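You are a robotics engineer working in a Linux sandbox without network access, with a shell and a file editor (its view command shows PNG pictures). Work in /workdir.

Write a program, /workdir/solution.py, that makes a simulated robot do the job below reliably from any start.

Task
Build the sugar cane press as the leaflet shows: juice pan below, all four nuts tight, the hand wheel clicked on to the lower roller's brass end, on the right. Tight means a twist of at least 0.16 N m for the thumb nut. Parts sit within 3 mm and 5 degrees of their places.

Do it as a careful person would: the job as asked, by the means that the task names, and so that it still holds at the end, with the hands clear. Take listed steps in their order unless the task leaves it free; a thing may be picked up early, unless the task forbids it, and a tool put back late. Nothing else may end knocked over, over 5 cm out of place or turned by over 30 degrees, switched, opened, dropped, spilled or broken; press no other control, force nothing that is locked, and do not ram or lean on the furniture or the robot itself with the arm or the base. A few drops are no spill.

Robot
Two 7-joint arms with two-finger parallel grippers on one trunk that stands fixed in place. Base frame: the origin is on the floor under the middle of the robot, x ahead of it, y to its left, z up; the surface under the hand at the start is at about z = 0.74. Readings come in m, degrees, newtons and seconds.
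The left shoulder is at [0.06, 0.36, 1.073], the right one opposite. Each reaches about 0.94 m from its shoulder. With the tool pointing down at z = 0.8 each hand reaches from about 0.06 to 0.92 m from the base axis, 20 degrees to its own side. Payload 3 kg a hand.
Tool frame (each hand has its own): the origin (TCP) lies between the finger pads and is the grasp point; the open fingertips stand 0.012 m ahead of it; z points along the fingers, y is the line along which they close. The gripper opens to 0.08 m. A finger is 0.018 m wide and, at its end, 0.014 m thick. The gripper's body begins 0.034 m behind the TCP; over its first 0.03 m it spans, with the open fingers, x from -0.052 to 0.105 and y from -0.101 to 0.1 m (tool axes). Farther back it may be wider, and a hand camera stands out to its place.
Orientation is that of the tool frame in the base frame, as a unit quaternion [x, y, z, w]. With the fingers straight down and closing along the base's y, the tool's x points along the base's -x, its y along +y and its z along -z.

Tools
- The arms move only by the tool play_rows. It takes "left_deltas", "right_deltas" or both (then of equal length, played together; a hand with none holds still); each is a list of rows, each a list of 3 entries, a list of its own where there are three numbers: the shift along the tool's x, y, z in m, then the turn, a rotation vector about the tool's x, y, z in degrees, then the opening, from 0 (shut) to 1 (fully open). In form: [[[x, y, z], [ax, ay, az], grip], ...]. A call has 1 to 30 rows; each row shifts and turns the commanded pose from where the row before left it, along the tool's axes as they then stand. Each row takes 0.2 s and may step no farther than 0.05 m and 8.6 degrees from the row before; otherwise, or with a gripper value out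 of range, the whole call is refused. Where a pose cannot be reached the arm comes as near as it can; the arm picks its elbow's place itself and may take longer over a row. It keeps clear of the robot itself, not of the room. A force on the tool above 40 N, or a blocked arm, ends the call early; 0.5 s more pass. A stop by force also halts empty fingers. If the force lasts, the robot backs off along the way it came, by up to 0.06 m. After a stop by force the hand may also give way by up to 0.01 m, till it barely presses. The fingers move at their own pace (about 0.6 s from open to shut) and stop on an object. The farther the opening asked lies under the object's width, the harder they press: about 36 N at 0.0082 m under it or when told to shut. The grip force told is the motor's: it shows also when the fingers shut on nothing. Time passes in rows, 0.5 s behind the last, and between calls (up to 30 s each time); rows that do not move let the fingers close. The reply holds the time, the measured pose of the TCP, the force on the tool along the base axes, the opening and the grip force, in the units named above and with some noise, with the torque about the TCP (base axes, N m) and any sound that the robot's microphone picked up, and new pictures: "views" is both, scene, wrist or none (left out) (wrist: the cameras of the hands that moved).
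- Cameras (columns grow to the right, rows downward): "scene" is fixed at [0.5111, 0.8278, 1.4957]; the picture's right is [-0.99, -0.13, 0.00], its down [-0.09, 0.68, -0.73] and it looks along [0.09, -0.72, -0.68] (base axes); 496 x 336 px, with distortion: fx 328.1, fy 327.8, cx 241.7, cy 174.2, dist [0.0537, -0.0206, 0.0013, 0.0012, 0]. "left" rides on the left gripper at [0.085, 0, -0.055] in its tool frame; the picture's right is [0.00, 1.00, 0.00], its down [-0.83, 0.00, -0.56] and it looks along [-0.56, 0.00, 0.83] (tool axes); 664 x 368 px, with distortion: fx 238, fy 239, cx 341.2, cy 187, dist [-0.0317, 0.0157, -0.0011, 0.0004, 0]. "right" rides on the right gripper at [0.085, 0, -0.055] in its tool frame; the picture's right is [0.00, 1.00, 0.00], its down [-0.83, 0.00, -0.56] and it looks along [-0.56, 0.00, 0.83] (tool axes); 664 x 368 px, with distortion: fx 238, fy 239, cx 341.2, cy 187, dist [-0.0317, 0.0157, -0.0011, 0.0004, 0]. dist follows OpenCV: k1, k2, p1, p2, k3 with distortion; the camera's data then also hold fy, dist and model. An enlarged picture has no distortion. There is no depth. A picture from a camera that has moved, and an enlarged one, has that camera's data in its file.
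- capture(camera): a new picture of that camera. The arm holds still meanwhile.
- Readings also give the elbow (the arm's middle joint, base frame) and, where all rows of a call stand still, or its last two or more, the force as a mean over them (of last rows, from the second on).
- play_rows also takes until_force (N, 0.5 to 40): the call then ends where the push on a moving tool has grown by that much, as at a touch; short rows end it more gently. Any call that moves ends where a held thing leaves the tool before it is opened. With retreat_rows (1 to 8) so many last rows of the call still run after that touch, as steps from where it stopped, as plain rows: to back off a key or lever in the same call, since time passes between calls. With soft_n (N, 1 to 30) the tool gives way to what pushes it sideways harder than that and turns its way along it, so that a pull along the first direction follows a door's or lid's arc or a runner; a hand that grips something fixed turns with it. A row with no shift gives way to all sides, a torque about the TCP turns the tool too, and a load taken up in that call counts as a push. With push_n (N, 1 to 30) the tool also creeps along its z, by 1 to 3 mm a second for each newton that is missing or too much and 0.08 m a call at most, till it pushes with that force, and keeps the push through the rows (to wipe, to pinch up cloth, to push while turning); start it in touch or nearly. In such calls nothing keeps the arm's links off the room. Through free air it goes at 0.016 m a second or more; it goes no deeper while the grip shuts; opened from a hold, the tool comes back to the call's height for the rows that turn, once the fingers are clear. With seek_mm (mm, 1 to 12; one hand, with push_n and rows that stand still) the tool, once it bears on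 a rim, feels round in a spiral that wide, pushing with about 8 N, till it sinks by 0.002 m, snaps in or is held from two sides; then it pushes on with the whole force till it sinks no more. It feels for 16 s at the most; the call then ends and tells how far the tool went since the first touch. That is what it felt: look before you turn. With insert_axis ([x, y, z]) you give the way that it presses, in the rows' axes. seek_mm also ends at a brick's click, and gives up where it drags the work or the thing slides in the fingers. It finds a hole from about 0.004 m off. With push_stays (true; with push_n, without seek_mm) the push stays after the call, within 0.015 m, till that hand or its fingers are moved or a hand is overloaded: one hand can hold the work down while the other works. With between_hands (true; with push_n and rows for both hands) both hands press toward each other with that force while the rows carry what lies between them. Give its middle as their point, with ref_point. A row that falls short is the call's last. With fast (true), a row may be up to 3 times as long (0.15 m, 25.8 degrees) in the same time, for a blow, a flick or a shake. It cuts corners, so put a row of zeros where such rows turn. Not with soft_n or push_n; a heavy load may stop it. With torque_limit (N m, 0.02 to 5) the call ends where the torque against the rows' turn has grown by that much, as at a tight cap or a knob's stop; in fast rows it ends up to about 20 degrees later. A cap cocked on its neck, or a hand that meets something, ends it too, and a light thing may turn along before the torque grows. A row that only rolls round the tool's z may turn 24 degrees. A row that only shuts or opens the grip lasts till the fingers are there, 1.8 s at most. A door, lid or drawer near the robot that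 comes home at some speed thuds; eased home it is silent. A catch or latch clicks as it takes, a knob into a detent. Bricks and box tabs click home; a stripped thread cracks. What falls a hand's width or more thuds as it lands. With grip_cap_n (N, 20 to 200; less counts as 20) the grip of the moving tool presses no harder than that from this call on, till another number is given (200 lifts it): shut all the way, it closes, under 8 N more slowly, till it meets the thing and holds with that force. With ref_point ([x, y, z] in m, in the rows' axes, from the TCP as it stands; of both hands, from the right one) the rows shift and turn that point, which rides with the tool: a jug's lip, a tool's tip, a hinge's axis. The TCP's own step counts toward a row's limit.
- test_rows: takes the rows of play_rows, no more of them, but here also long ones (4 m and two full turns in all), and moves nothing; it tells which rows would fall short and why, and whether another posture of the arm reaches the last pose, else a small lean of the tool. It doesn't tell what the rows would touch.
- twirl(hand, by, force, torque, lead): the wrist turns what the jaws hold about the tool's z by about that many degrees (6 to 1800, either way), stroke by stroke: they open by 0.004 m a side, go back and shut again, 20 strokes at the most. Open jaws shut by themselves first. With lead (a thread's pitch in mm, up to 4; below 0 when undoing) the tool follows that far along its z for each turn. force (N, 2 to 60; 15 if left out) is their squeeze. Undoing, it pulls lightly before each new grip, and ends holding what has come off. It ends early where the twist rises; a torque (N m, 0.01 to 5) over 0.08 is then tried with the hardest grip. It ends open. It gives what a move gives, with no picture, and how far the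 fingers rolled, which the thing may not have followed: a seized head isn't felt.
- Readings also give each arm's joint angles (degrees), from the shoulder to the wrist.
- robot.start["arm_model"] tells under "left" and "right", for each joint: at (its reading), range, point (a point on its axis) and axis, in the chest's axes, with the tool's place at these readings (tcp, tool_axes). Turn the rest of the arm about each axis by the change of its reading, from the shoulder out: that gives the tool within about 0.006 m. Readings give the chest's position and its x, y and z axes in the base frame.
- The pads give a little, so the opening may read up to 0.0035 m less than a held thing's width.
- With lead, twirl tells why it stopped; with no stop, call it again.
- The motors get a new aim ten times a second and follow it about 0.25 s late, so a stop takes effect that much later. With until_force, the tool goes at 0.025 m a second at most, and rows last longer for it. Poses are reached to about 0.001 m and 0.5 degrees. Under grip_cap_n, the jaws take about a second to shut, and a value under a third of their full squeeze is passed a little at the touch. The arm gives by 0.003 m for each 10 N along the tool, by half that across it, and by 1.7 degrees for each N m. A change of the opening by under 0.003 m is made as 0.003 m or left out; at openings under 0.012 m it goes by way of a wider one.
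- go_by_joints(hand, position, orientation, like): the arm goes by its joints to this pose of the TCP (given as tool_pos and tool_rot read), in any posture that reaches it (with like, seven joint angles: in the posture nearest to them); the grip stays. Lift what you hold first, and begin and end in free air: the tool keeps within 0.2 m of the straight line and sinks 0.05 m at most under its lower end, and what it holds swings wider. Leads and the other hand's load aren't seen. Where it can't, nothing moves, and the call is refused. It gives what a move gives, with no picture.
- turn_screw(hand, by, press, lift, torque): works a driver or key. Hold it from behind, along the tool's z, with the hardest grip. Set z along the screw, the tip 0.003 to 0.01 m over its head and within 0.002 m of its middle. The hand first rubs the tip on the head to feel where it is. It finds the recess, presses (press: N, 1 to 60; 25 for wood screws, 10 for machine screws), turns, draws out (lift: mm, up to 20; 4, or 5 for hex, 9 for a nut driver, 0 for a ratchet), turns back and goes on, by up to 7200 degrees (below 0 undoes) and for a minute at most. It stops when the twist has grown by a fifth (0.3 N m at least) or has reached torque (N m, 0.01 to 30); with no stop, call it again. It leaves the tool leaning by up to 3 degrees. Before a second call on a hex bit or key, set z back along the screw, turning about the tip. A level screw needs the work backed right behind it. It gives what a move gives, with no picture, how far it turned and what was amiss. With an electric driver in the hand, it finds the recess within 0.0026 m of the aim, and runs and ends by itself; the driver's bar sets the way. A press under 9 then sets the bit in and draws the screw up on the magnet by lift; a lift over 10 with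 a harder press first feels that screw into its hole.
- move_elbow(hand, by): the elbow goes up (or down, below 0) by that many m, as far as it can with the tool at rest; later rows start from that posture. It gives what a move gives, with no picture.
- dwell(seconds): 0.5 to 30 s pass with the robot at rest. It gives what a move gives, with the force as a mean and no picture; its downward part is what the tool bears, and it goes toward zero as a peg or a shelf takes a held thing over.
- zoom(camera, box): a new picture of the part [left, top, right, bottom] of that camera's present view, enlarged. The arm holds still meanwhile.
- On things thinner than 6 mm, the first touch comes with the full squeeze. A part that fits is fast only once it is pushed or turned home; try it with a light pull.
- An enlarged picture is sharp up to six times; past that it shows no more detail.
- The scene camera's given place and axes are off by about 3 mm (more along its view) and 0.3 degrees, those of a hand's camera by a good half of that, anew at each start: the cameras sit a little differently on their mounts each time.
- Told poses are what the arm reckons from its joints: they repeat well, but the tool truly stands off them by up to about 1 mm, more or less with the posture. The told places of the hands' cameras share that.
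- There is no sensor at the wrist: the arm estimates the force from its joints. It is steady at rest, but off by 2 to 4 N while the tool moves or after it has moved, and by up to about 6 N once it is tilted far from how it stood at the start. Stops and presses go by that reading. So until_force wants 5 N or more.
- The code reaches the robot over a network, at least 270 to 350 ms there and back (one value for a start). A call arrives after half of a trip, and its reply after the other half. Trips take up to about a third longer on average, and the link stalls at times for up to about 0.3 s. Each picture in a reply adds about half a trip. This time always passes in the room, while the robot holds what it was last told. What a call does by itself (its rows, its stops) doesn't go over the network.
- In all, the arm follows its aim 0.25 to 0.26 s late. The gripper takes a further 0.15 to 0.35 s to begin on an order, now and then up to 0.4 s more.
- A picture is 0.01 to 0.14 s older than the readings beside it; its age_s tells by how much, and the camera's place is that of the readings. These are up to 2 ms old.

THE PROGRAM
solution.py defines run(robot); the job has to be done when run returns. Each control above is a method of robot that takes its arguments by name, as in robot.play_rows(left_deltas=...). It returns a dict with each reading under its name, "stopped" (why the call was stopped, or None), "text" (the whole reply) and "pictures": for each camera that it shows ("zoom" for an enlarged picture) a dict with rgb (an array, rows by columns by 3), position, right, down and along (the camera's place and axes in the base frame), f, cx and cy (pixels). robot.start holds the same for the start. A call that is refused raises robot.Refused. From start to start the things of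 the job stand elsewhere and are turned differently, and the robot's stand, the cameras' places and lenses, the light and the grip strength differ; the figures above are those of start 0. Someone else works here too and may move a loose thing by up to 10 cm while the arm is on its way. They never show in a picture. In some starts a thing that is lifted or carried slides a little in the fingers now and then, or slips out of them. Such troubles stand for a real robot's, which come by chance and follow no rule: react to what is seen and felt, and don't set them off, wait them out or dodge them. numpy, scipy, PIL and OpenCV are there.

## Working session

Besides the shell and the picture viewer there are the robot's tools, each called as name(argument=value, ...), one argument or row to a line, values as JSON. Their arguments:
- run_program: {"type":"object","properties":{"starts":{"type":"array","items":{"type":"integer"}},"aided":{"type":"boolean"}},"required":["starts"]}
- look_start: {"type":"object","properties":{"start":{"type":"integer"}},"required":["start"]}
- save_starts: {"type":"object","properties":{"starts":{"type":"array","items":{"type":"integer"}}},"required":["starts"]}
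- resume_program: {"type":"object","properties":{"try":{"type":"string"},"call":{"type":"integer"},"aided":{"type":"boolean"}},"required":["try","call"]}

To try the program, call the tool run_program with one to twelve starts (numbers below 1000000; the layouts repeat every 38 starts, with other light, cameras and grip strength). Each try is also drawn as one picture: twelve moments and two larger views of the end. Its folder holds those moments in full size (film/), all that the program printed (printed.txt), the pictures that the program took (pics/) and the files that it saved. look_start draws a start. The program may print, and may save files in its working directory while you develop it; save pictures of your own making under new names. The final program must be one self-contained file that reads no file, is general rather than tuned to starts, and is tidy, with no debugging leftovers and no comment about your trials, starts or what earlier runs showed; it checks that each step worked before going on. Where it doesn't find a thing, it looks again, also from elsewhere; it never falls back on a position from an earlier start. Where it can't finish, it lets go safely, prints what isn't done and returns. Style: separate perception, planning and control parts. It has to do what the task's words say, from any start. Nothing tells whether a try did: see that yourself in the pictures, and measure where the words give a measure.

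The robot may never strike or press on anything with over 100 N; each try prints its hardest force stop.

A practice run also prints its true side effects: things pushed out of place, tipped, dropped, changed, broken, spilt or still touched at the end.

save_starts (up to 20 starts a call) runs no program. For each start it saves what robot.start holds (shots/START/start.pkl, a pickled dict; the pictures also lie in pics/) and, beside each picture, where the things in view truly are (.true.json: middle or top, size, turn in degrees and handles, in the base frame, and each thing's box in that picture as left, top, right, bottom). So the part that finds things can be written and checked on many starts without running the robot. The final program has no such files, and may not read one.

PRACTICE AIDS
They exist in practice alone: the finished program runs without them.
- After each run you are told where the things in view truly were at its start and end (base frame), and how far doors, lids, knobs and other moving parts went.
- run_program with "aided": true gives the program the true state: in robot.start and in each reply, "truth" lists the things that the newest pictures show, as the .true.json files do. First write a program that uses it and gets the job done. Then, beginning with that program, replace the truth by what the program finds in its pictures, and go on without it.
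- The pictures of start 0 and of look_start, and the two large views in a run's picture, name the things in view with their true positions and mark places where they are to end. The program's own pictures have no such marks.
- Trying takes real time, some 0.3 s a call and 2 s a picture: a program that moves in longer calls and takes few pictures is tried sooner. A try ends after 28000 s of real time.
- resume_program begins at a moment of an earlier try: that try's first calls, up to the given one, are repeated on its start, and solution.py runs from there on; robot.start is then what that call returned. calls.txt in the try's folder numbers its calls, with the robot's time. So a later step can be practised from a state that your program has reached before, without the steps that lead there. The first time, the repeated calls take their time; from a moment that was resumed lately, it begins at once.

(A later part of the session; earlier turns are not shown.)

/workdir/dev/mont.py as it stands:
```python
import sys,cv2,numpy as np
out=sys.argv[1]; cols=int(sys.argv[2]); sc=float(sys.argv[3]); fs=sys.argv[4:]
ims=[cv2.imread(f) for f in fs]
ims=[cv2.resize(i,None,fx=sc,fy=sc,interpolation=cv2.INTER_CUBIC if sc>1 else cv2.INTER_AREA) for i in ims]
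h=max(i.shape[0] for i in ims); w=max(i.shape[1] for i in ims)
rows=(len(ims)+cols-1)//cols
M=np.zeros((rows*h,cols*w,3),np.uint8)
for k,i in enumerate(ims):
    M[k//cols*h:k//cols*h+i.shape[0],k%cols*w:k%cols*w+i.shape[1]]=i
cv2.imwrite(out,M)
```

run_program(
  starts=[116,124,148,121,119,115,118,122,123,125,126,127],
  aided=true,
)

```text
start 116: the program ran to its end; ended at 1305 s after 371 calls; force stops 0; side effects: none; picture: runs/034_start116/film.png
truly, at the start (base frame, m): juice pan middle [0.696, -0.327, 0.755], turned 95.0 degrees; bottom bearing middle [0.64, 0.482, 0.751], turned 90.0 degrees; bottom bearing middle [0.566, 0.386, 0.751], turned -80.0 degrees; spacer bearing middle [0.533, 0.218, 0.765], turned 106.0 degrees; spacer bearing middle [0.825, 0.142, 0.765], turned 25.0 degrees; clamp bearing middle [0.518, 0.144, 0.756], turned 54.0 degrees; clamp bearing middle [0.545, -0.116, 0.756], turned -96.0 degrees; drive roller middle [0.709, 0.283, 0.77], turned -166.0 degrees; plain roller middle [0.783, 0.314, 0.77], turned -166.0 degrees; thumb nut middle [0.53, 0.013, 0.748], turned 123.0 degrees; thumb nut middle [0.514, -0.042, 0.748], turned 25.0 degrees; thumb nut middle [0.579, -0.176, 0.748], turned -68.0 degrees; thumb nut middle [0.522, -0.229, 0.748], turned 155.0 degrees; hand wheel middle [0.773, -0.2, 0.805], turned 125.0 degrees; wheel holder middle [0.771, -0.197, 0.757], turned -55.0 degrees
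truly, at the end (base frame, m): juice pan middle [0.706, 0.041, 0.767], turned 89.0 degrees; bottom bearing middle [0.707, 0.103, 0.821], turned 90.0 degrees; bottom bearing middle [0.707, -0.023, 0.821], turned 90.0 degrees; spacer bearing middle [0.707, -0.023, 0.857], turned 90.0 degrees; spacer bearing middle [0.708, 0.103, 0.857], turned 90.0 degrees; clamp bearing middle [0.708, 0.103, 0.898], turned 90.0 degrees; clamp bearing middle [0.707, -0.023, 0.898], turned -90.0 degrees; drive roller middle [0.707, 0.027, 0.832], turned 180.0 degrees; plain roller middle [0.708, 0.041, 0.882], turned 179.0 degrees; thumb nut middle [0.737, -0.022, 0.923], turned 111.0 degrees; thumb nut middle [0.677, -0.022, 0.923], turned 19.0 degrees; thumb nut middle [0.677, 0.102, 0.923], turned -22.0 degrees; thumb nut middle [0.737, 0.102, 0.923], turned -175.0 degrees; hand wheel middle [0.707, -0.057, 0.831], turned 1.0 degrees; clay lid middle [0.522, 0.76, 0.757], turned -90.0 degrees; clay lid middle [0.612, 0.69, 0.757], turned -90.0 degrees
Trouble: the thumb nut slipped.
Trouble: the thumb nut slipped.
The press is built.

start 124: the program ran to its end; ended at 3754 s after 1866 calls; force stops 0; side effects: none; picture: runs/034_start124/film.png
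truly, at the start (base frame, m): juice pan middle [0.788, -0.218, 0.755], turned -63.0 degrees; bottom bearing middle [0.56, 0.194, 0.751], turned 2.0 degrees; bottom bearing middle [0.718, 0.471, 0.751], turned -173.0 degrees; spacer bearing middle [0.624, 0.419, 0.765], turned 66.0 degrees; spacer bearing middle [0.642, 0.148, 0.765], turned 56.0 degrees; clamp bearing middle [0.633, 0.499, 0.756], turned -82.0 degrees; clamp bearing middle [0.639, 0.267, 0.756], turned -122.0 degrees; drive roller middle [0.83, 0.373, 0.77], turned -179.0 degrees; plain roller middle [0.91, 0.387, 0.77], turned -179.0 degrees; thumb nut middle [0.613, 0.074, 0.748], turned 179.0 degrees; thumb nut middle [0.663, 0.05, 0.748], turned 27.0 degrees; thumb nut middle [0.636, -0.029, 0.748], turned -4.0 degrees; thumb nut middle [0.626, -0.187, 0.748], turned -83.0 degrees; hand wheel middle [0.796, -0.068, 0.805], turned 123.0 degrees; wheel holder middle [0.794, -0.065, 0.757], turned -57.0 degrees
truly, at the end (base frame, m): juice pan middle [0.806, 0.139, 0.767], turned 90.0 degrees; bottom bearing middle [0.807, 0.078, 0.821], turned 90.0 degrees; bottom bearing middle [0.808, 0.202, 0.821], turned 90.0 degrees; spacer bearing middle [0.808, 0.079, 0.857], turned -90.0 degrees; spacer bearing middle [0.808, 0.202, 0.857], turned -90.0 degrees; clamp bearing middle [0.807, 0.202, 0.898], turned -90.0 degrees; clamp bearing middle [0.807, 0.077, 0.898], turned 90.0 degrees; drive roller middle [0.807, 0.128, 0.832], turned 0.0 degrees; plain roller middle [0.808, 0.142, 0.882], turned 180.0 degrees; thumb nut middle [0.588, 0.062, 0.748], turned 114.0 degrees; thumb nut middle [0.573, 0.165, 0.748], turned 158.0 degrees; thumb nut middle [0.66, -0.014, 0.748], turned 129.0 degrees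; thumb nut middle [0.837, 0.078, 0.923], turned -43.0 degrees; hand wheel middle [0.796, -0.068, 0.805], turned 123.0 degrees
Trouble: the hand touched something on its way to the bottom bearing.
Trouble: the thumb nut does not come tight.
Trouble: the thumb nut does not go to its seat.
Trouble: the thumb nut does not go to its seat.
Trouble: the thumb nut does not go to its seat.
Trouble: the thumb nut does not go to its seat.
Trouble: the thumb nut does not go to its seat.
Trouble: the thumb nut does not go to its seat.
Trouble: the thumb nut does not go to its seat.
Trouble: the thumb nut does not go to its seat.
Trouble: the thumb nut does not go to its seat.
Trouble: the thumb nut does not go to its seat.
Trouble: the thumb nut does not go to its seat.
Trouble: the thumb nut does not go to its seat.
Trouble: the thumb nut has shifted in the fingers.
Not fitted: thumb nut, thumb nut, thumb nut, thumb nut, hand wheel

start 148: the program ran to its end; ended at 535 s after 244 calls; force stops 0; side effects: none; picture: runs/034_start148/film.png
truly, at the start (base frame, m): juice pan middle [0.722, -0.379, 0.755], turned -10.0 degrees; bottom bearing middle [0.576, 0.265, 0.751], turned 99.0 degrees; bottom bearing middle [0.906, 0.123, 0.751], turned 171.0 degrees; spacer bearing middle [0.771, 0.388, 0.765], turned 119.0 degrees; spacer bearing middle [0.596, 0.11, 0.765], turned -20.0 degrees; clamp bearing middle [0.588, 0.005, 0.756], turned -136.0 degrees; clamp bearing middle [0.724, -0.193, 0.756], turned -173.0 degrees; drive roller middle [0.727, 0.194, 0.77], turned 168.0 degrees; plain roller middle [0.808, 0.19, 0.77], turned 168.0 degrees; thumb nut middle [0.595, -0.065, 0.748], turned -169.0 degrees; thumb nut middle [0.65, -0.192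, 0.748], turned -165.0 degrees; thumb nut middle [0.555, -0.318, 0.748], turned -153.0 degrees; thumb nut middle [0.535, -0.25, 0.748], turned 119.0 degrees; hand wheel middle [0.835, -0.231, 0.805], turned 64.0 degrees; roller rest middle [0.767, 0.199, 0.748], turned -102.0 degrees
truly, at the end (base frame, m): juice pan middle [0.756, -0.011, 0.767], turned -90.0 degrees; bottom bearing middle [0.757, -0.072, 0.821], turned 91.0 degrees; bottom bearing middle [0.905, 0.123, 0.751], turned 171.0 degrees; spacer bearing middle [0.771, 0.388, 0.765], turned 119.0 degrees; spacer bearing middle [0.596, 0.11, 0.765], turned -20.0 degrees; clamp bearing middle [0.588, 0.005, 0.756], turned -136.0 degrees; clamp bearing middle [0.724, -0.193, 0.756], turned -173.0 degrees; drive roller middle [0.727, 0.194, 0.77], turned 168.0 degrees; plain roller middle [0.808, 0.19, 0.77], turned 168.0 degrees; thumb nut middle [0.595, -0.065, 0.748], turned -169.0 degrees; thumb nut middle [0.65, -0.192, 0.748], turned -165.0 degrees; thumb nut middle [0.555, -0.318, 0.748], turned -153.0 degrees; thumb nut middle [0.535, -0.25, 0.748], turned 119.0 degrees; hand wheel middle [0.835, -0.231, 0.805], turned 64.0 degrees; clay lid middle [0.572, 0.71, 0.757], turned -90.0 degrees
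Trouble: the fingertip missed the bottom bearing.
Not fitted: bottom bearing, drive roller, spacer bearing, spacer bearing, plain roller, clamp bearing, clamp bearing, thumb nut, thumb nut, thumb nut, thumb nut, hand wheel

start 121: the program ran to its end; ended at 1330 s after 376 calls; force stops 0; side effects: none; picture: runs/034_start121/film.png
truly, at the start (base frame, m): juice pan middle [0.7, -0.244, 0.755], turned -97.0 degrees; bottom bearing middle [0.498, 0.323, 0.751], turned 151.0 degrees; bottom bearing middle [0.477, 0.553, 0.751], turned -29.0 degrees; spacer bearing middle [0.6, 0.256, 0.765], turned 69.0 degrees; spacer bearing middle [0.516, -0.118, 0.765], turned 19.0 degrees; clamp bearing middle [0.474, 0.208, 0.756], turned -105.0 degrees; clamp bearing middle [0.489, 0.095, 0.756], turned -121.0 degrees; drive roller middle [0.622, 0.413, 0.77], turned 162.0 degrees; plain roller middle [0.702, 0.4, 0.77], turned 162.0 degrees; thumb nut middle [0.525, -0.011, 0.748], turned 105.0 degrees; thumb nut middle [0.452, -0.01, 0.748], turned 116.0 degrees; thumb nut middle [0.453, -0.095, 0.748], turned -171.0 degrees; thumb nut middle [0.56, -0.27, 0.748], turned -32.0 degrees; hand wheel middle [0.666, -0.018, 0.805], turned 103.0 degrees
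truly, at the end (base frame, m): juice pan middle [0.656, 0.141, 0.767], turned -90.0 degrees; bottom bearing middle [0.658, 0.203, 0.821], turned 90.0 degrees; bottom bearing middle [0.658, 0.077, 0.821], turned -90.0 degrees; spacer bearing middle [0.658, 0.203, 0.857], turned 90.0 degrees; spacer bearing middle [0.657, 0.077, 0.857], turned 90.0 degrees; clamp bearing middle [0.658, 0.203, 0.898], turned -90.0 degrees; clamp bearing middle [0.658, 0.077, 0.898], turned -90.0 degrees; drive roller middle [0.657, 0.127, 0.832], turned 180.0 degrees; plain roller middle [0.658, 0.142, 0.882], turned 180.0 degrees; thumb nut middle [0.687, 0.078, 0.923], turned 112.0 degrees; thumb nut middle [0.627, 0.078, 0.923], turned 131.0 degrees; thumb nut middle [0.687, 0.202, 0.923], turned -137.0 degrees; thumb nut middle [0.627, 0.202, 0.923], turned 98.0 degrees; hand wheel middle [0.657, 0.043, 0.831], turned 179.0 degrees
Trouble: the juice pan slipped.
The press is built.

start 119: the program ran to its end; ended at 1416 s after 404 calls; force stops 0; side effects: none; picture: runs/034_start119/film.png
truly, at the start (base frame, m): juice pan middle [0.727, -0.368, 0.755], turned -73.0 degrees; bottom bearing middle [0.708, 0.339, 0.751], turned -132.0 degrees; bottom bearing middle [0.583, 0.241, 0.751], turned -21.0 degrees; spacer bearing middle [0.671, 0.233, 0.765], turned 16.0 degrees; spacer bearing middle [0.533, 0.128, 0.765], turned -9.0 degrees; clamp bearing middle [0.69, 0.101, 0.756], turned -76.0 degrees; clamp bearing middle [0.611, -0.031, 0.756], turned -17.0 degrees; drive roller middle [0.8, 0.237, 0.77], turned 178.0 degrees; plain roller middle [0.88, 0.248, 0.77], turned 178.0 degrees; thumb nut middle [0.55, -0.201, 0.748], turned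 -6.0 degrees; thumb nut middle [0.548, -0.155, 0.748], turned 171.0 degrees; thumb nut middle [0.654, -0.215, 0.748], turned -161.0 degrees; thumb nut middle [0.565, -0.257, 0.748], turned -50.0 degrees; hand wheel middle [0.796, -0.2, 0.805], turned 61.0 degrees; wheel holder middle [0.797, -0.197, 0.757], turned -119.0 degrees
truly, at the end (base frame, m): juice pan middle [0.756, -0.011, 0.767], turned -90.0 degrees; bottom bearing middle [0.757, -0.073, 0.821], turned 90.0 degrees; bottom bearing middle [0.757, 0.053, 0.821], turned 90.0 degrees; spacer bearing middle [0.757, 0.053, 0.857], turned -90.0 degrees; spacer bearing middle [0.757, -0.073, 0.857], turned 90.0 degrees; clamp bearing middle [0.756, 0.052, 0.898], turned -90.0 degrees; clamp bearing middle [0.757, -0.073, 0.898], turned -90.0 degrees; drive roller middle [0.757, -0.023, 0.832], turned 0.0 degrees; plain roller middle [0.757, -0.008, 0.882], turned -180.0 degrees; thumb nut middle [0.727, 0.052, 0.923], turned 23.0 degrees; thumb nut middle [0.787, 0.052, 0.923], turned -151.0 degrees; thumb nut middle [0.787, -0.072, 0.923], turned -159.0 degrees; thumb nut middle [0.727, -0.072, 0.923], turned -27.0 degrees; hand wheel middle [0.757, -0.107, 0.831], turned 1.0 degrees; clay lid middle [0.572, 0.71, 0.757], turned -90.0 degrees
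Trouble: the thumb nut is not where it was.
The press is built.

start 115: the program ran to its end; ended at 1303 s after 362 calls; force stops 0; side effects: none; picture: runs/034_start115/film.png
truly, at the start (base frame, m): juice pan middle [0.684, -0.167, 0.755], turned -106.0 degrees; bottom bearing middle [0.593, 0.495, 0.751], turned 146.0 degrees; bottom bearing middle [0.391, 0.187, 0.751], turned -44.0 degrees; spacer bearing middle [0.674, 0.232, 0.765], turned -85.0 degrees; spacer bearing middle [0.425, 0.404, 0.765], turned 172.0 degrees; clamp bearing middle [0.67, 0.018, 0.756], turned 148.0 degrees; clamp bearing middle [0.405, 0.096, 0.756], turned 69.0 degrees; drive roller middle [0.498, 0.274, 0.77], turned 172.0 degrees; plain roller middle [0.579, 0.275, 0.77], turned 172.0 degrees; thumb nut middle [0.347, -0.019, 0.748], turned 163.0 degrees; thumb nut middle [0.35, -0.133, 0.748], turned -132.0 degrees; thumb nut middle [0.548, -0.202, 0.748], turned -177.0 degrees; thumb nut middle [0.382, -0.273, 0.748], turned -62.0 degrees; hand wheel middle [0.487, -0.073, 0.805], turned 101.0 degrees; wheel holder middle [0.486, -0.069, 0.757], turned -79.0 degrees; roller rest middle [0.538, 0.282, 0.748], turned -98.0 degrees
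truly, at the end (base frame, m): juice pan middle [0.556, 0.09, 0.767], turned -90.0 degrees; bottom bearing middle [0.557, 0.028, 0.821], turned 90.0 degrees; bottom bearing middle [0.558, 0.153, 0.821], turned -90.0 degrees; spacer bearing middle [0.557, 0.028, 0.857], turned -90.0 degrees; spacer bearing middle [0.557, 0.153, 0.857], turned 90.0 degrees; clamp bearing middle [0.556, 0.153, 0.898], turned 90.0 degrees; clamp bearing middle [0.558, 0.028, 0.898], turned 91.0 degrees; drive roller middle [0.557, 0.078, 0.832], turned -180.0 degrees; plain roller middle [0.558, 0.092, 0.882], turned -180.0 degrees; thumb nut middle [0.527, 0.152, 0.923], turned -170.0 degrees; thumb nut middle [0.527, 0.028, 0.923], turned -112.0 degrees; thumb nut middle [0.587, 0.152, 0.923], turned -150.0 degrees; hand wheel middle [0.557, -0.007, 0.831], turned 180.0 degrees; clay lid middle [0.462, 0.74, 0.757], turned -90.0 degrees; clay mould middle [0.552, 0.72, 0.755], turned -90.0 degrees; roller rest middle [0.538, 0.281, 0.748], turned -98.0 degrees
Trouble: the fingers missed the bottom bearing.
The press is built.

start 118: the program ran to its end; ended at 1304 s after 359 calls; force stops 0; side effects: none; picture: runs/034_start118/film.png
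truly, at the start (base frame, m): juice pan middle [0.731, -0.249, 0.755], turned -94.0 degrees; bottom bearing middle [0.438, 0.298, 0.751], turned 27.0 degrees; bottom bearing middle [0.618, 0.59, 0.751], turned -82.0 degrees; spacer bearing middle [0.542, 0.35, 0.765], turned -52.0 degrees; spacer bearing middle [0.68, 0.482, 0.765], turned 91.0 degrees; clamp bearing middle [0.5, 0.16, 0.756], turned 35.0 degrees; clamp bearing middle [0.626, 0.206, 0.756], turned -64.0 degrees; drive roller middle [0.629, 0.337, 0.77], turned 180.0 degrees; plain roller middle [0.709, 0.35, 0.77], turned 180.0 degrees; thumb nut middle [0.52, 0.016, 0.748], turned 119.0 degrees; thumb nut middle [0.556, -0.194, 0.748], turned 75.0 degrees; thumb nut middle [0.478, -0.133, 0.748], turned -38.0 degrees; thumb nut middle [0.593, -0.25, 0.748], turned -31.0 degrees; hand wheel middle [0.667, -0.121, 0.805], turned 117.0 degrees; wheel holder middle [0.665, -0.117, 0.757], turned -63.0 degrees; roller rest middle [0.667, 0.35, 0.748], turned -90.0 degrees
truly, at the end (base frame, m): juice pan middle [0.656, 0.09, 0.767], turned -90.0 degrees; bottom bearing middle [0.657, 0.153, 0.821], turned 90.0 degrees; bottom bearing middle [0.657, 0.027, 0.821], turned 90.0 degrees; spacer bearing middle [0.657, 0.027, 0.857], turned -90.0 degrees; spacer bearing middle [0.657, 0.153, 0.857], turned 90.0 degrees; clamp bearing middle [0.657, 0.027, 0.898], turned 90.0 degrees; clamp bearing middle [0.658, 0.153, 0.898], turned 90.0 degrees; drive roller middle [0.657, 0.077, 0.832], turned 0.0 degrees; plain roller middle [0.658, 0.092, 0.882], turned -180.0 degrees; thumb nut middle [0.687, 0.152, 0.923], turned 134.0 degrees; thumb nut middle [0.627, 0.028, 0.923], turned 84.0 degrees;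 thumb nut middle [0.687, 0.028, 0.923], turned -22.0 degrees; thumb nut middle [0.627, 0.152, 0.923], turned 22.0 degrees; hand wheel middle [0.658, -0.007, 0.831], turned 1.0 degrees; clay lid middle [0.562, 0.74, 0.757], turned -90.0 degrees
The press is built.

start 122: the program ran to its end; ended at 847 s after 475 calls; force stops 0; side effects: none; picture: runs/034_start122/film.png
truly, at the start (base frame, m): juice pan middle [0.546, -0.265, 0.755], turned 25.0 degrees; bottom bearing middle [0.543, 0.552, 0.751], turned -177.0 degrees; bottom bearing middle [0.388, 0.604, 0.751], turned -138.0 degrees; spacer bearing middle [0.427, 0.252, 0.765], turned -118.0 degrees; spacer bearing middle [0.454, 0.504, 0.765], turned -59.0 degrees; clamp bearing middle [0.416, 0.109, 0.756], turned -100.0 degrees; clamp bearing middle [0.69, 0.137, 0.756], turned 163.0 degrees; drive roller middle [0.594, 0.393, 0.77], turned -172.0 degrees; plain roller middle [0.672, 0.418, 0.77], turned -172.0 degrees; thumb nut middle [0.323, 0.144, 0.748], turned -173.0 degrees; thumb nut middle [0.387, 0.029, 0.748], turned -6.0 degrees; thumb nut middle [0.378, -0.022, 0.748], turned -177.0 degrees; thumb nut middle [0.53, -0.128, 0.748], turned -110.0 degrees; hand wheel middle [0.584, -0.001, 0.805], turned 60.0 degrees; wheel holder middle [0.586, 0.003, 0.757], turned -120.0 degrees; roller rest middle [0.63, 0.412, 0.748], turned -82.0 degrees
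truly, at the end (base frame, m): juice pan middle [0.556, 0.192, 0.767], turned 90.0 degrees; bottom bearing middle [0.557, 0.128, 0.821], turned 89.0 degrees; bottom bearing middle [0.558, 0.252, 0.821], turned 90.0 degrees; spacer bearing middle [0.558, 0.252, 0.857], turned -90.0 degrees; spacer bearing middle [0.557, 0.128, 0.857], turned -90.0 degrees; clamp bearing middle [0.557, 0.128, 0.898], turned -90.0 degrees; clamp bearing middle [0.338, 0.335, 0.782], turned 90.0 degrees; drive roller middle [0.558, 0.179, 0.832], turned 180.0 degrees; plain roller middle [0.558, 0.193, 0.882], turned 180.0 degrees; thumb nut middle [0.323, 0.144, 0.748], turned -173.0 degrees; thumb nut middle [0.387, 0.029, 0.748], turned -6.0 degrees; thumb nut middle [0.378, -0.022, 0.748], turned -177.0 degrees; thumb nut middle [0.53, -0.128, 0.748], turned -110.0 degrees; hand wheel middle [0.394, -0.161, 0.755], turned -150.0 degrees; roller rest middle [0.633, 0.412, 0.748], turned -81.0 degrees
Trouble: the clamp bearing is not where it was.
Trouble: there is no free way for the right hand.
Trouble: there is no free way for the right hand.
Trouble: there is no free way for the right hand.
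Trouble: there is no free way for the right hand.
Trouble: there is no free way for the right hand.
Trouble: there is no free way for the right hand.
Trouble: there is no free way for the right hand.
Trouble: there is no free way for the right hand.
Trouble: there is no free way for the right hand.
Trouble: there is no free way for the right hand.
Not fitted: clamp bearing, thumb nut, thumb nut, thumb nut, thumb nut, hand wheel

start 123: the program ran to its end; ended at 1665 s after 551 calls; force stops 0; side effects: none; picture: runs/034_start123/film.png
truly, at the start (base frame, m): juice pan middle [0.674, -0.274, 0.755], turned 47.0 degrees; bottom bearing middle [0.784, 0.233, 0.751], turned 113.0 degrees; bottom bearing middle [0.482, 0.506, 0.751], turned -18.0 degrees; spacer bearing middle [0.526, 0.16, 0.765], turned -94.0 degrees; spacer bearing middle [0.455, 0.268, 0.765], turned -134.0 degrees; clamp bearing middle [0.786, 0.018, 0.756], turned -6.0 degrees; clamp bearing middle [0.496, 0.039, 0.756], turned -102.0 degrees; drive roller middle [0.671, 0.365, 0.77], turned 180.0 degrees; plain roller middle [0.751, 0.377, 0.77], turned 180.0 degrees; thumb nut middle [0.492, -0.013, 0.748], turned -84.0 degrees; thumb nut middle [0.444, 0.093, 0.748], turned -55.0 degrees; thumb nut middle [0.441, -0.12, 0.748], turned -1.0 degrees; thumb nut middle [0.443, -0.187, 0.748], turned 46.0 degrees; hand wheel middle [0.607, -0.081, 0.805], turned 64.0 degrees; roller rest middle [0.709, 0.378, 0.748], turned -90.0 degrees
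truly, at the end (base frame, m): juice pan middle [0.657, 0.091, 0.767], turned 90.0 degrees; bottom bearing middle [0.657, 0.153, 0.821], turned 90.0 degrees; bottom bearing middle [0.657, 0.027, 0.821], turned -90.0 degrees; spacer bearing middle [0.657, 0.027, 0.857], turned -90.0 degrees; spacer bearing middle [0.657, 0.153, 0.857], turned -90.0 degrees; clamp bearing middle [0.657, 0.153, 0.898], turned -90.0 degrees; clamp bearing middle [0.657, 0.028, 0.898], turned -90.0 degrees; drive roller middle [0.657, 0.077, 0.832], turned -180.0 degrees; plain roller middle [0.658, 0.092, 0.882], turned -180.0 degrees; thumb nut middle [0.627, 0.152, 0.923], turned -68.0 degrees; thumb nut middle [0.687, 0.028, 0.923], turned -67.0 degrees; thumb nut middle [0.627, 0.028, 0.923], turned 24.0 degrees; thumb nut middle [0.687, 0.152, 0.923], turned 86.0 degrees; hand wheel middle [0.657, -0.008, 0.831], turned 2.0 degrees; clay lid middle [0.562, 0.74, 0.757], turned -90.0 degrees
Trouble: the bottom bearing slipped.
Trouble: the bottom bearing is not where it was.
Trouble: the bottom bearing is not where it was.
Trouble: the bottom bearing is not where it was.
Trouble: the bottom bearing is not where it was.
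Trouble: the bottom bearing is not where it was.
Trouble: the bottom bearing is not where it was.
Trouble: the bottom bearing slipped.
Trouble: the bottom bearing slipped.
Trouble: the thumb nut slipped.
The press is built.

start 125: the program ran to its end; ended at 1377 s after 388 calls; force stops 0; side effects: none; picture: runs/034_start125/film.png
truly, at the start (base frame, m): juice pan middle [0.686, -0.352, 0.755], turned 108.0 degrees; bottom bearing middle [0.478, 0.283, 0.751], turned -113.0 degrees; bottom bearing middle [0.798, 0.108, 0.751], turned -170.0 degrees; spacer bearing middle [0.619, 0.257, 0.765], turned -121.0 degrees; spacer bearing middle [0.467, 0.178, 0.765], turned 137.0 degrees; clamp bearing middle [0.58, -0.109, 0.756], turned -97.0 degrees; clamp bearing middle [0.499, 0.037, 0.756], turned -107.0 degrees; drive roller middle [0.708, 0.318, 0.77], turned -180.0 degrees; plain roller middle [0.788, 0.332, 0.77], turned -180.0 degrees; thumb nut middle [0.429, -0.071, 0.748], turned 44.0 degrees; thumb nut middle [0.448, -0.173, 0.748], turned -24.0 degrees; thumb nut middle [0.566, -0.221, 0.748], turned 91.0 degrees; thumb nut middle [0.494, -0.377, 0.748], turned -179.0 degrees; hand wheel middle [0.7, -0.208, 0.805], turned 111.0 degrees; wheel holder middle [0.699, -0.204, 0.757], turned -69.0 degrees
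truly, at the end (base frame, m): juice pan middle [0.657, 0.041, 0.767], turned 90.0 degrees; bottom bearing middle [0.657, -0.023, 0.821], turned -90.0 degrees; bottom bearing middle [0.657, 0.103, 0.821], turned 90.0 degrees; spacer bearing middle [0.657, -0.023, 0.857], turned -90.0 degrees; spacer bearing middle [0.657, 0.103, 0.857], turned 90.0 degrees; clamp bearing middle [0.658, 0.103, 0.898], turned -90.0 degrees; clamp bearing middle [0.657, -0.023, 0.898], turned -90.0 degrees; drive roller middle [0.657, 0.027, 0.832], turned -180.0 degrees; plain roller middle [0.657, 0.042, 0.882], turned 180.0 degrees; thumb nut middle [0.687, 0.102, 0.923], turned 67.0 degrees; thumb nut middle [0.687, -0.022, 0.923], turned 1.0 degrees; thumb nut middle [0.627, -0.022, 0.923], turned 112.0 degrees; thumb nut middle [0.627, 0.102, 0.923], turned -146.0 degrees; hand wheel middle [0.657, -0.057, 0.831], turned 177.0 degrees; clay lid middle [0.562, 0.69, 0.757], turned -90.0 degrees; clay lid middle [0.472, 0.76, 0.757], turned -90.0 degrees
The press is built.

start 126: the program ran to its end; ended at 1318 s after 379 calls; force stops 0; side effects: none; picture: runs/034_start126/film.png
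truly, at the start (base frame, m): juice pan middle [0.708, -0.31, 0.755], turned 43.0 degrees; bottom bearing middle [0.503, 0.138, 0.751], turned 130.0 degrees; bottom bearing middle [0.873, 0.353, 0.751], turned 78.0 degrees; spacer bearing middle [0.512, 0.452, 0.765], turned -144.0 degrees; spacer bearing middle [0.78, 0.206, 0.765], turned -12.0 degrees; clamp bearing middle [0.513, -0.041, 0.756], turned 172.0 degrees; clamp bearing middle [0.488, 0.052, 0.756], turned 127.0 degrees; drive roller middle [0.629, 0.287, 0.77], turned 180.0 degrees; plain roller middle [0.709, 0.3, 0.77], turned 180.0 degrees; thumb nut middle [0.46, -0.086, 0.748], turned -4.0 degrees; thumb nut middle [0.482, -0.185, 0.748], turned -63.0 degrees; thumb nut middle [0.523, -0.123, 0.748], turned 11.0 degrees; thumb nut middle [0.488, -0.279, 0.748], turned -91.0 degrees; hand wheel middle [0.676, -0.119, 0.805], turned 102.0 degrees; roller rest middle [0.667, 0.3, 0.748], turned -90.0 degrees; wheel holder middle [0.675, -0.115, 0.757], turned -78.0 degrees
truly, at the end (base frame, m): juice pan middle [0.655, 0.04, 0.767], turned 90.0 degrees; bottom bearing middle [0.657, -0.023, 0.821], turned 90.0 degrees; bottom bearing middle [0.658, 0.103, 0.821], turned -90.0 degrees; spacer bearing middle [0.657, -0.023, 0.857], turned -90.0 degrees; spacer bearing middle [0.657, 0.103, 0.857], turned 90.0 degrees; clamp bearing middle [0.657, 0.103, 0.898], turned -90.0 degrees; clamp bearing middle [0.658, -0.023, 0.898], turned 90.0 degrees; drive roller middle [0.657, 0.027, 0.832], turned 180.0 degrees; plain roller middle [0.657, 0.042, 0.882], turned 180.0 degrees; thumb nut middle [0.687, -0.022, 0.923], turned 24.0 degrees; thumb nut middle [0.627, -0.022, 0.923], turned -37.0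 degrees; thumb nut middle [0.687, 0.102, 0.923], turned 30.0 degrees; thumb nut middle [0.627, 0.102, 0.923], turned -68.0 degrees; hand wheel middle [0.657, -0.057, 0.831], turned 175.0 degrees; clay lid middle [0.562, 0.69, 0.757], turned -90.0 degrees; clay lid middle [0.472, 0.76, 0.757], turned -90.0 degrees
Trouble: the bottom bearing is not where it was.
The press is built.

start 127: the program ran to its end; ended at 1236 s after 333 calls; force stops 0; side effects: none; picture: runs/034_start127/film.png
truly, at the start (base frame, m): juice pan middle [0.521, -0.319, 0.755], turned 87.0 degrees; bottom bearing middle [0.485, 0.384, 0.751], turned 167.0 degrees; bottom bearing middle [0.457, 0.072, 0.751], turned -28.0 degrees; spacer bearing middle [0.56, 0.526, 0.765], turned -22.0 degrees; spacer bearing middle [0.469, 0.185, 0.765], turned 13.0 degrees; clamp bearing middle [0.4, 0.205, 0.756], turned 172.0 degrees; clamp bearing middle [0.635, -0.092, 0.756], turned 91.0 degrees; drive roller middle [0.601, 0.217, 0.77], turned 167.0 degrees; plain roller middle [0.682, 0.211, 0.77], turned 167.0 degrees; thumb nut middle [0.496, -0.118, 0.748], turned 107.0 degrees; thumb nut middle [0.429, -0.028, 0.748], turned -49.0 degrees; thumb nut middle [0.407, -0.109, 0.748], turned 55.0 degrees; thumb nut middle [0.491, -0.206, 0.748], turned -169.0 degrees; hand wheel middle [0.668, -0.184, 0.805], turned 79.0 degrees; wheel holder middle [0.669, -0.18, 0.757], turned -101.0 degrees; roller rest middle [0.641, 0.221, 0.748], turned -103.0 degrees
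truly, at the end (base frame, m): juice pan middle [0.607, 0.04, 0.767], turned 90.0 degrees; spacer bearing middle [0.608, -0.023, 0.857], turned -90.0 degrees; clamp bearing middle [0.607, -0.023, 0.898], turned 90.0 degrees; clamp bearing middle [0.608, 0.103, 0.898], turned 90.0 degrees; drive roller middle [0.607, 0.028, 0.832], turned -180.0 degrees; plain roller middle [0.608, 0.042, 0.882], turned 180.0 degrees; thumb nut middle [0.637, -0.022, 0.923], turned 67.0 degrees; hand wheel middle [0.608, -0.057, 0.831], turned 178.0 degrees; clay lid middle [0.512, 0.69, 0.757], turned -90.0 degrees; clay lid middle [0.422, 0.76, 0.757], turned -90.0 degrees; clay mould middle [0.602, 0.67, 0.755], turned -90.0 degrees
The press is built.
```

```bash
cd /workdir; cat /tmp/plan_all.txt | sort -n | grep -c .; grep -e '----' /tmp/plan_all.txt; cat dev/lg.sh dev/ev.sh dev/pic.py; grep -n '^#' runs/034_start124/log.txt | cut -c1-260 | sed -n 1,75p
```

```text
38
34 ..[bot~l7/0][bot~l3/0]BOT:---- ........... 194
#!/bin/bash
# lg.sh run from [to]: compact log
sed -E "s/stopped in row ([0-9]+) \([a-z]+ hand\): the force on the tool changed by as much as was asked.*/TOUCH row \1/; s/play_rows //; s/\{\} //; s/'until_force'/uf/; s/ M \[[^]]*\]//; s/ J \[[^]]*\]//" /workdir/runs/$1/log.txt | awk -v a=$2 -v b=${3:-99999} '{n=($1=="#")?$2:$1} n+0>=a && n+0<=b' | cut -c1-${W:-200}
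#!/bin/bash
# ev.sh RUNPREFIX [starts]: trouble events
cd /workdir/runs; p=$1; shift
for d in $(if [ $# -gt 0 ]; then for s in "$@"; do echo ${p}_start$s; done; else ls -d ${p}_start*; fi); do echo "== $d"; grep -h '^#' $d/log.txt | awk '/ take /{t=$4" "$5" "$6} /RECOVER|NOW/{print $0, (/RECOVER/? "<"t">":"")}' | sed -E 's/ hand did not get through: stopped in row/ row/; s/\([a-z]+ hand\): //; s/; the commanded pose is now the measured one//; s/^# //; s/RECOVER //; s/\(the readings are from after the stop\)//; s/\.0,/,/g' | cut -c1-${W:-190}; done
# pic.py RUN cols scale call... (or file names) -> /tmp/m.png
import sys,re,glob,os,subprocess
def table(R):
    z=[int(re.match(r'\d+',l).group()) for l in open(f'{R}/calls.txt') if re.match(r'\d+',l) and l.split()[-1]=='zoom']
    p=sorted(glob.glob(f'{R}/pics/*_zoom.png'),key=lambda f:int(os.path.basename(f).split('_')[0]))
    return dict(zip(z[len(z)-len(p):],p))
if __name__=='__main__':
    R='/workdir/runs/'+sys.argv[1]; T=table(R)
    if len(sys.argv)<3: print(list(T)); sys.exit()
    fs=[T[min(T,key=lambda n:abs(n-int(a)))] if a.isdigit() else f'{R}/{a}' for a in sys.argv[4:]]
    if os.path.exists('/tmp/m.png'): os.remove('/tmp/m.png')
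    subprocess.run(['python','/workdir/dev/mont.py','/tmp/m.png',sys.argv[2],sys.argv[3],*fs])
9:# 17 cal left [-0.3  0.  -2.3]mm [ 0.03 -0.1   0.21]deg [807.6 139.7 740. ]mm [ 0.    0.   -0.31]deg {'green': 0.8808219178082192, 'grey': 0.7996918335901386}
15:# 29 cal right [ 0.2 -0.1  0.4]mm [-0.13 -0.    0.02]deg [806.9 141.2 740. ]mm [0.   0.   0.11]deg {'green': 0.8562091503267973, 'grey': 0.9833333333333333}
18:# 35 survey [('jui', 0.788, -0.216, 0.755, 1.0, 0.83), ('thu', 0.627, -0.186, 0.748, 1.0, 0.82), ('thu', 0.665, 0.052, 0.748, 1.0, 0.8), ('han', 0.796, -0.066, 0.804, 1.0, 0.8), ('thu', 0.636, -0.028, 0.748, 1.0, 0.78), ('dri', 0.831, 0.385, 0.77, 1.0, 0.75
19:# 35 take right juice pan [ 0.7883 -0.2162  0.755 ] to table [ 0.5719 -0.3138  0.755 ] 0.2 0.2 cpu 16
33:# 55 NOW juice pan [ 0.5719 -0.3138  0.755 ] views [52, 55] (('jui', 0.573, -0.316, 0.756, 1.0, 0.51), 151, array([-0.,  0.,  1.])) true [([0.571, -0.316, 0.755], 60.0, 0)]
34:# 55 take left juice pan [ 0.5726 -0.3155  0.7563] to SEAT [0.8069 0.1412 0.767 ] 0.8 1.0 cpu 18
47:# 72 pan [ 0.  -2.1  0. ]mm [ 0.    0.   -0.21]deg
55:# 80 pan [-0.6 -0.7  0. ]mm [ 0.    0.   -0.65]deg
56:# 81 installed True juice pan cpu 18 true [([0.806, 0.139, 0.767], 90.0, 0)] [0.8069 0.1412 0.767 ]
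57:# 81 take left bottom bearing [0.7186 0.4721 0.751 ] to SEAT [0.8071 0.0792 0.821 ] 0.9 2.9 cpu 19
61:# 86 RECOVER the hand touched something on its way to the bottom bearing
66:# 96 NOW bottom bearing [0.6868 0.4199 0.751 ] views [93, 96] (('bot', 0.687, 0.419, 0.751, 1.0, 0.51), -81, array([0., 0., 1.])) true [([0.686, 0.419, 0.751], -171.0, 0)]
67:# 96 NOW looked [0.7188 0.4644 0.7751] missing []
68:# 96 take left bottom bearing [0.559  0.1943 0.751 ] to SEAT [0.8071 0.0792 0.821 ] 1.6 2.9 cpu 27
75:# 106 held bottom bearing [-1.8  0.4  3.2]mm [0.09 2.48 0.04]deg {'white': 0.0} 0.0194 true [([-0.7, 0.5, 0.2], 91.0, 0)]
81:# 112 installed True bottom bearing cpu 28 true [([0.807, 0.078, 0.821], 91.0, 0)] [0.8071 0.0792 0.821 ]
82:# 112 take drag left bottom bearing [0.6869 0.419  0.751 ] to [0.6884 0.4091 0.751 ] 0.0
93:# 128 NOW bottom bearing [0.6887 0.4089 0.751 ] views [125, 128] (('bot', 0.689, 0.41, 0.751, 1.0, 0.49), 99, array([0., 0., 1.])) true [([0.688, 0.41, 0.751], -171.0, 0)]
94:# 128 take left bottom bearing [0.689  0.4099 0.751 ] to SEAT [0.8068 0.2032 0.821 ] 1.6 2.1 cpu 67
101:# 138 held bottom bearing [ 0.3 -0.7  0.5]mm [-0.03  0.3  -0.03]deg {'hole': 1.0, 'white': 0.67} 0.0198 true [([-0.3, -0.5, 0.0], 90.0, 1)]
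107:# 144 installed True bottom bearing cpu 67 true [([0.808, 0.202, 0.821], 90.0, 0)] [0.8068 0.2032 0.821 ]
108:# 144 take left drive roller [0.8311 0.3848 0.77  ] to SEAT [0.8069 0.1412 0.832 ] 1.3 0.9 cpu 67
120:# 159 installed True drive roller cpu 67 true [([0.807, 0.128, 0.832], 0.0, 90)] [0.8069 0.1412 0.832 ]
121:# 159 take left spacer bearing [0.6265 0.4198 0.765 ] to SEAT [0.8071 0.0792 0.857 ] 0.4 1.8 cpu 68
128:# 169 held spacer bearing [-0.8  1.1  0.3]mm [ 0.05 -0.35  0.31]deg {'blue': 0.96, 'hole': 1.0} 0.0198 true [([-0.8, 0.4, -0.1], -90.0, 0)]
134:# 175 installed True spacer bearing cpu 68 true [([0.808, 0.079, 0.857], -90.0, 0)] [0.8071 0.0792 0.857 ]
135:# 175 take left spacer bearing [0.6429 0.1478 0.765 ] to SEAT [0.8068 0.2032 0.857 ] 0.4 1.6 cpu 69
142:# 185 held spacer bearing [-0.7  0.1  0.6]mm [-0.46 -0.1   0.3 ]deg {'blue': 0.99, 'hole': 1.0} 0.0198 true [([-0.1, -0.7, -0.5], -90.0, 1)]
148:# 191 installed True spacer bearing cpu 69 true [([0.808, 0.202, 0.857], -90.0, 0)] [0.8068 0.2032 0.857 ]
149:# 191 take left plain roller [0.9108 0.3855 0.77  ] to SEAT [0.8069 0.1412 0.882 ] 3.4 0.7 cpu 70
161:# 206 installed True plain roller cpu 71 true [([0.808, 0.142, 0.882], 179.0, 90)] [0.8069 0.1412 0.882 ]
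162:# 206 take left clamp bearing [0.6387 0.2696 0.756 ] to SEAT [0.8071 0.0792 0.898 ] 0.4 1.2 cpu 71
169:# 216 held clamp bearing [-0.4 -0.5  0.7]mm [-0.15 -0.13  0.1 ]deg {'black': 0.84, 'hole': 1.0} 0.0198 true [([-0.5, -1.4, -0.1], 90.0, 0)]
175:# 222 installed True clamp bearing cpu 71 true [([0.807, 0.077, 0.898], 90.0, 0)] [0.8071 0.0792 0.898 ]
176:# 222 take left clamp bearing [0.6358 0.5001 0.756 ] to SEAT [0.8068 0.2032 0.898 ] 0.2 1.1 cpu 72
183:# 232 held clamp bearing [-0.2  0.2  0.8]mm [ 0.18 -0.22 -0.  ]deg {'black': 0.98, 'hole': 1.0} 0.0198 true [([0.3, -0.0, 0.1], -90.0, 0)]
189:# 238 installed True clamp bearing cpu 72 true [([0.807, 0.202, 0.898], -90.0, 0)] [0.8068 0.2032 0.898 ]
190:# 238 take left thumb nut [ 0.6266 -0.1857  0.7485] to SEAT [0.8371 0.0793 0.9225] 0.6 1.7 cpu 75
197:# 248 held thumb nut [-1.3  0.6  0.6]mm [-0.    0.75 -0.  ]deg {'brass': 0.97, 'hole': 0.78} 0.0256 true [([-1.1, -0.3, 0.0], -69.0, 0)]
208:# 258 RECOVER the thumb nut does not come tight
241:# 347 NOW looked [0.8275 0.0774 0.9475] missing ['thumb nut']
242:# 347 take left thumb nut [0.6648 0.0517 0.7485] to SEAT [0.8371 0.0793 0.9225] 0.7 1.7 cpu 83
250:# 359 held thumb nut [-1.3 -0.6  0.8]mm [-0.    0.67  0.  ]deg {'brass': 0.66, 'hole': 0.83} 0.027 true [([-1.6, -0.9, 0.2], 33.0, 0)]
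256:# 365 held thumb nut [ 0.3  0.6 -0.8]mm [-0.    0.63  0.  ]deg {'brass': 0.68, 'hole': 0.93} 0.027 true [([-0.7, 0.6, -1.3], 32.0, 1)]
262:# 371 held thumb nut [ 0.1  0.1 -1.2]mm [-0.    0.77  0.  ]deg {'brass': 0.69, 'hole': 1.0} 0.027 true [([-1.0, -0.5, -1.2], 32.0, 0)]
268:# 376 RECOVER the thumb nut does not go to its seat
271:# 380 held thumb nut [-1.  -0.4  1. ]mm [ 0.   -0.02 -0.  ]deg {'brass': 0.99, 'hole': 0.88} 0.027 true [([-0.9, -0.6, 0.3], 49.0, 9)]
278:# 390 NOW thumb nut [0.5719 0.1662 0.7485] views [387, 390] (('thu', 0.57, 0.164, 0.748, 1.0, 0.73), 50, array([0., 0., 1.])) true [([0.57, 0.165, 0.748], 48.0, 0)]
313:# 482 NOW looked [0.8383 0.0769 0.9624] missing ['thumb nut']
314:# 482 take left thumb nut [ 0.6362 -0.0281  0.7485] to SEAT [0.8371 0.0793 0.9225] 0.6 2.5 cpu 95
322:# 494 held thumb nut [-1.8 -0.6  0.4]mm [-0.    0.28  0.  ]deg {'brass': 0.66, 'hole': 0.88} 0.0266 true [([-1.8, -0.7, -0.2], -19.0, 0)]
328:# 500 held thumb nut [ 2.6  0.  -1.5]mm [ 0.   -0.05 -0.  ]deg {'brass': 0.66, 'hole': 0.85} 0.0256 true [([2.0, -0.6, -2.1], -6.0, 1)]
334:# 506 held thumb nut [-0.1  0.1 -0.2]mm [0.   0.45 0.  ]deg {'brass': 0.64, 'hole': 0.97} 0.0256 true [([-1.8, -0.0, 0.1], -7.0, 1)]
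340:# 511 RECOVER the thumb nut does not go to its seat
344:# 516 held thumb nut [-1.1  0.9 -0.1]mm [ 0.   -0.24 -0.  ]deg {'brass': 1.0, 'hole': 0.8} 0.0256 true [([-1.0, 1.0, 0.0], -157.0, 10)]
351:# 526 NOW thumb nut [ 0.6619 -0.0138  0.7485] views [523, 526] (('thu', 0.664, -0.012, 0.748, 1.0, 0.71), -130, array([0., 0., 1.])) true [([0.663, -0.012, 0.748], -158.0, 0)]
384:# 615 NOW looked [0.8363 0.077  0.9603] missing ['thumb nut']
385:# 615 take left thumb nut [0.5704 0.1643 0.7485] to SEAT [0.8371 0.0793 0.9225] 0.6 1.7 cpu 108
393:# 627 held thumb nut [-3.6  0.4  1.8]mm [-0.    1.26 -0.  ]deg {'brass': 1.0, 'hole': 1.0} 0.0256 true [([-1.8, 0.9, 0.2], 158.0, 0)]
399:# 633 held thumb nut [-0.9 -0.   0.5]mm [ 0.   -0.13  0.  ]deg {'brass': 0.74, 'hole': 1.0} 0.0256 true [([2.1, 0.2, -1.0], 157.0, 1)]
405:# 639 held thumb nut [-0.6 -0.2 -0.2]mm [-0.    0.12 -0.  ]deg {'brass': 0.73, 'hole': 1.0} 0.0256 true [([2.6, 0.3, -2.2], 158.0, 0)]
411:# 644 RECOVER the thumb nut does not go to its seat
414:# 648 held thumb nut [ 3.  -0.4 -0.7]mm [-0.    0.33  0.  ]deg {'brass': 1.0, 'hole': 1.0} 0.0256 true [([3.6, -1.1, -1.2], -22.0, 8)]
421:# 658 NOW thumb nut [0.5719 0.1662 0.7485] views [655, 658] (('thu', 0.573, 0.165, 0.748, 1.0, 0.72), -160, array([0., 0., 1.])) true [([0.572, 0.165, 0.748], -23.0, 0)]
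456:# 750 NOW looked [0.83   0.0755 0.9631] missing ['thumb nut']
457:# 750 take left thumb nut [0.6139 0.0749 0.7485] to SEAT [0.8371 0.0793 0.9225] 0.6 3.7 cpu 123
465:# 762 held thumb nut [-0.5 -0.4  0.3]mm [-0.    0.61  0.  ]deg {'brass': 0.67, 'hole': 0.87} 0.0266 true [([-0.6, -0.6, -0.6], 144.0, 0)]
471:# 768 held thumb nut [-0.1 -0.   0.2]mm [-0.    0.29  0.  ]deg {'brass': 0.66, 'hole': 1.0} 0.0266 true [([-0.6, 0.2, -0.1], 144.0, 0)]
477:# 774 held thumb nut [-0.5  0.3 -0.4]mm [-0.   -0.09 -0.  ]deg {'brass': 0.61, 'hole': 0.97} 0.0266 true [([-0.3, 0.1, -0.4], 147.0, 0)]
483:# 779 RECOVER the thumb nut does not go to its seat
486:# 783 held thumb nut [ 0.8  0.7 -0.6]mm [-0.    0.21 -0.  ]deg {'brass': 1.0, 'hole': 0.78} 0.0256 true [([1.7, 0.4, -0.8], -24.0, 9)]
493:# 793 NOW thumb nut [0.5869 0.0612 0.7485] views [790, 793] (('thu', 0.587, 0.06, 0.748, 1.0, 0.72), 70, array([0., 0., 1.])) true [([0.587, 0.06, 0.748], -24.0, 0)]
526:# 882 NOW looked [0.8361 0.0766 0.964 ] missing ['thumb nut']
527:# 882 take left thumb nut [0.5726 0.1646 0.7485] to SEAT [0.8371 0.0793 0.9225] 0.6 1.7 cpu 135
535:# 894 held thumb nut [-3.5  0.4  1.9]mm [-0.    1.28  0.  ]deg {'brass': 1.0, 'hole': 1.0} 0.027 true [([-1.7, 0.3, 0.4], 78.0, 0)]
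```

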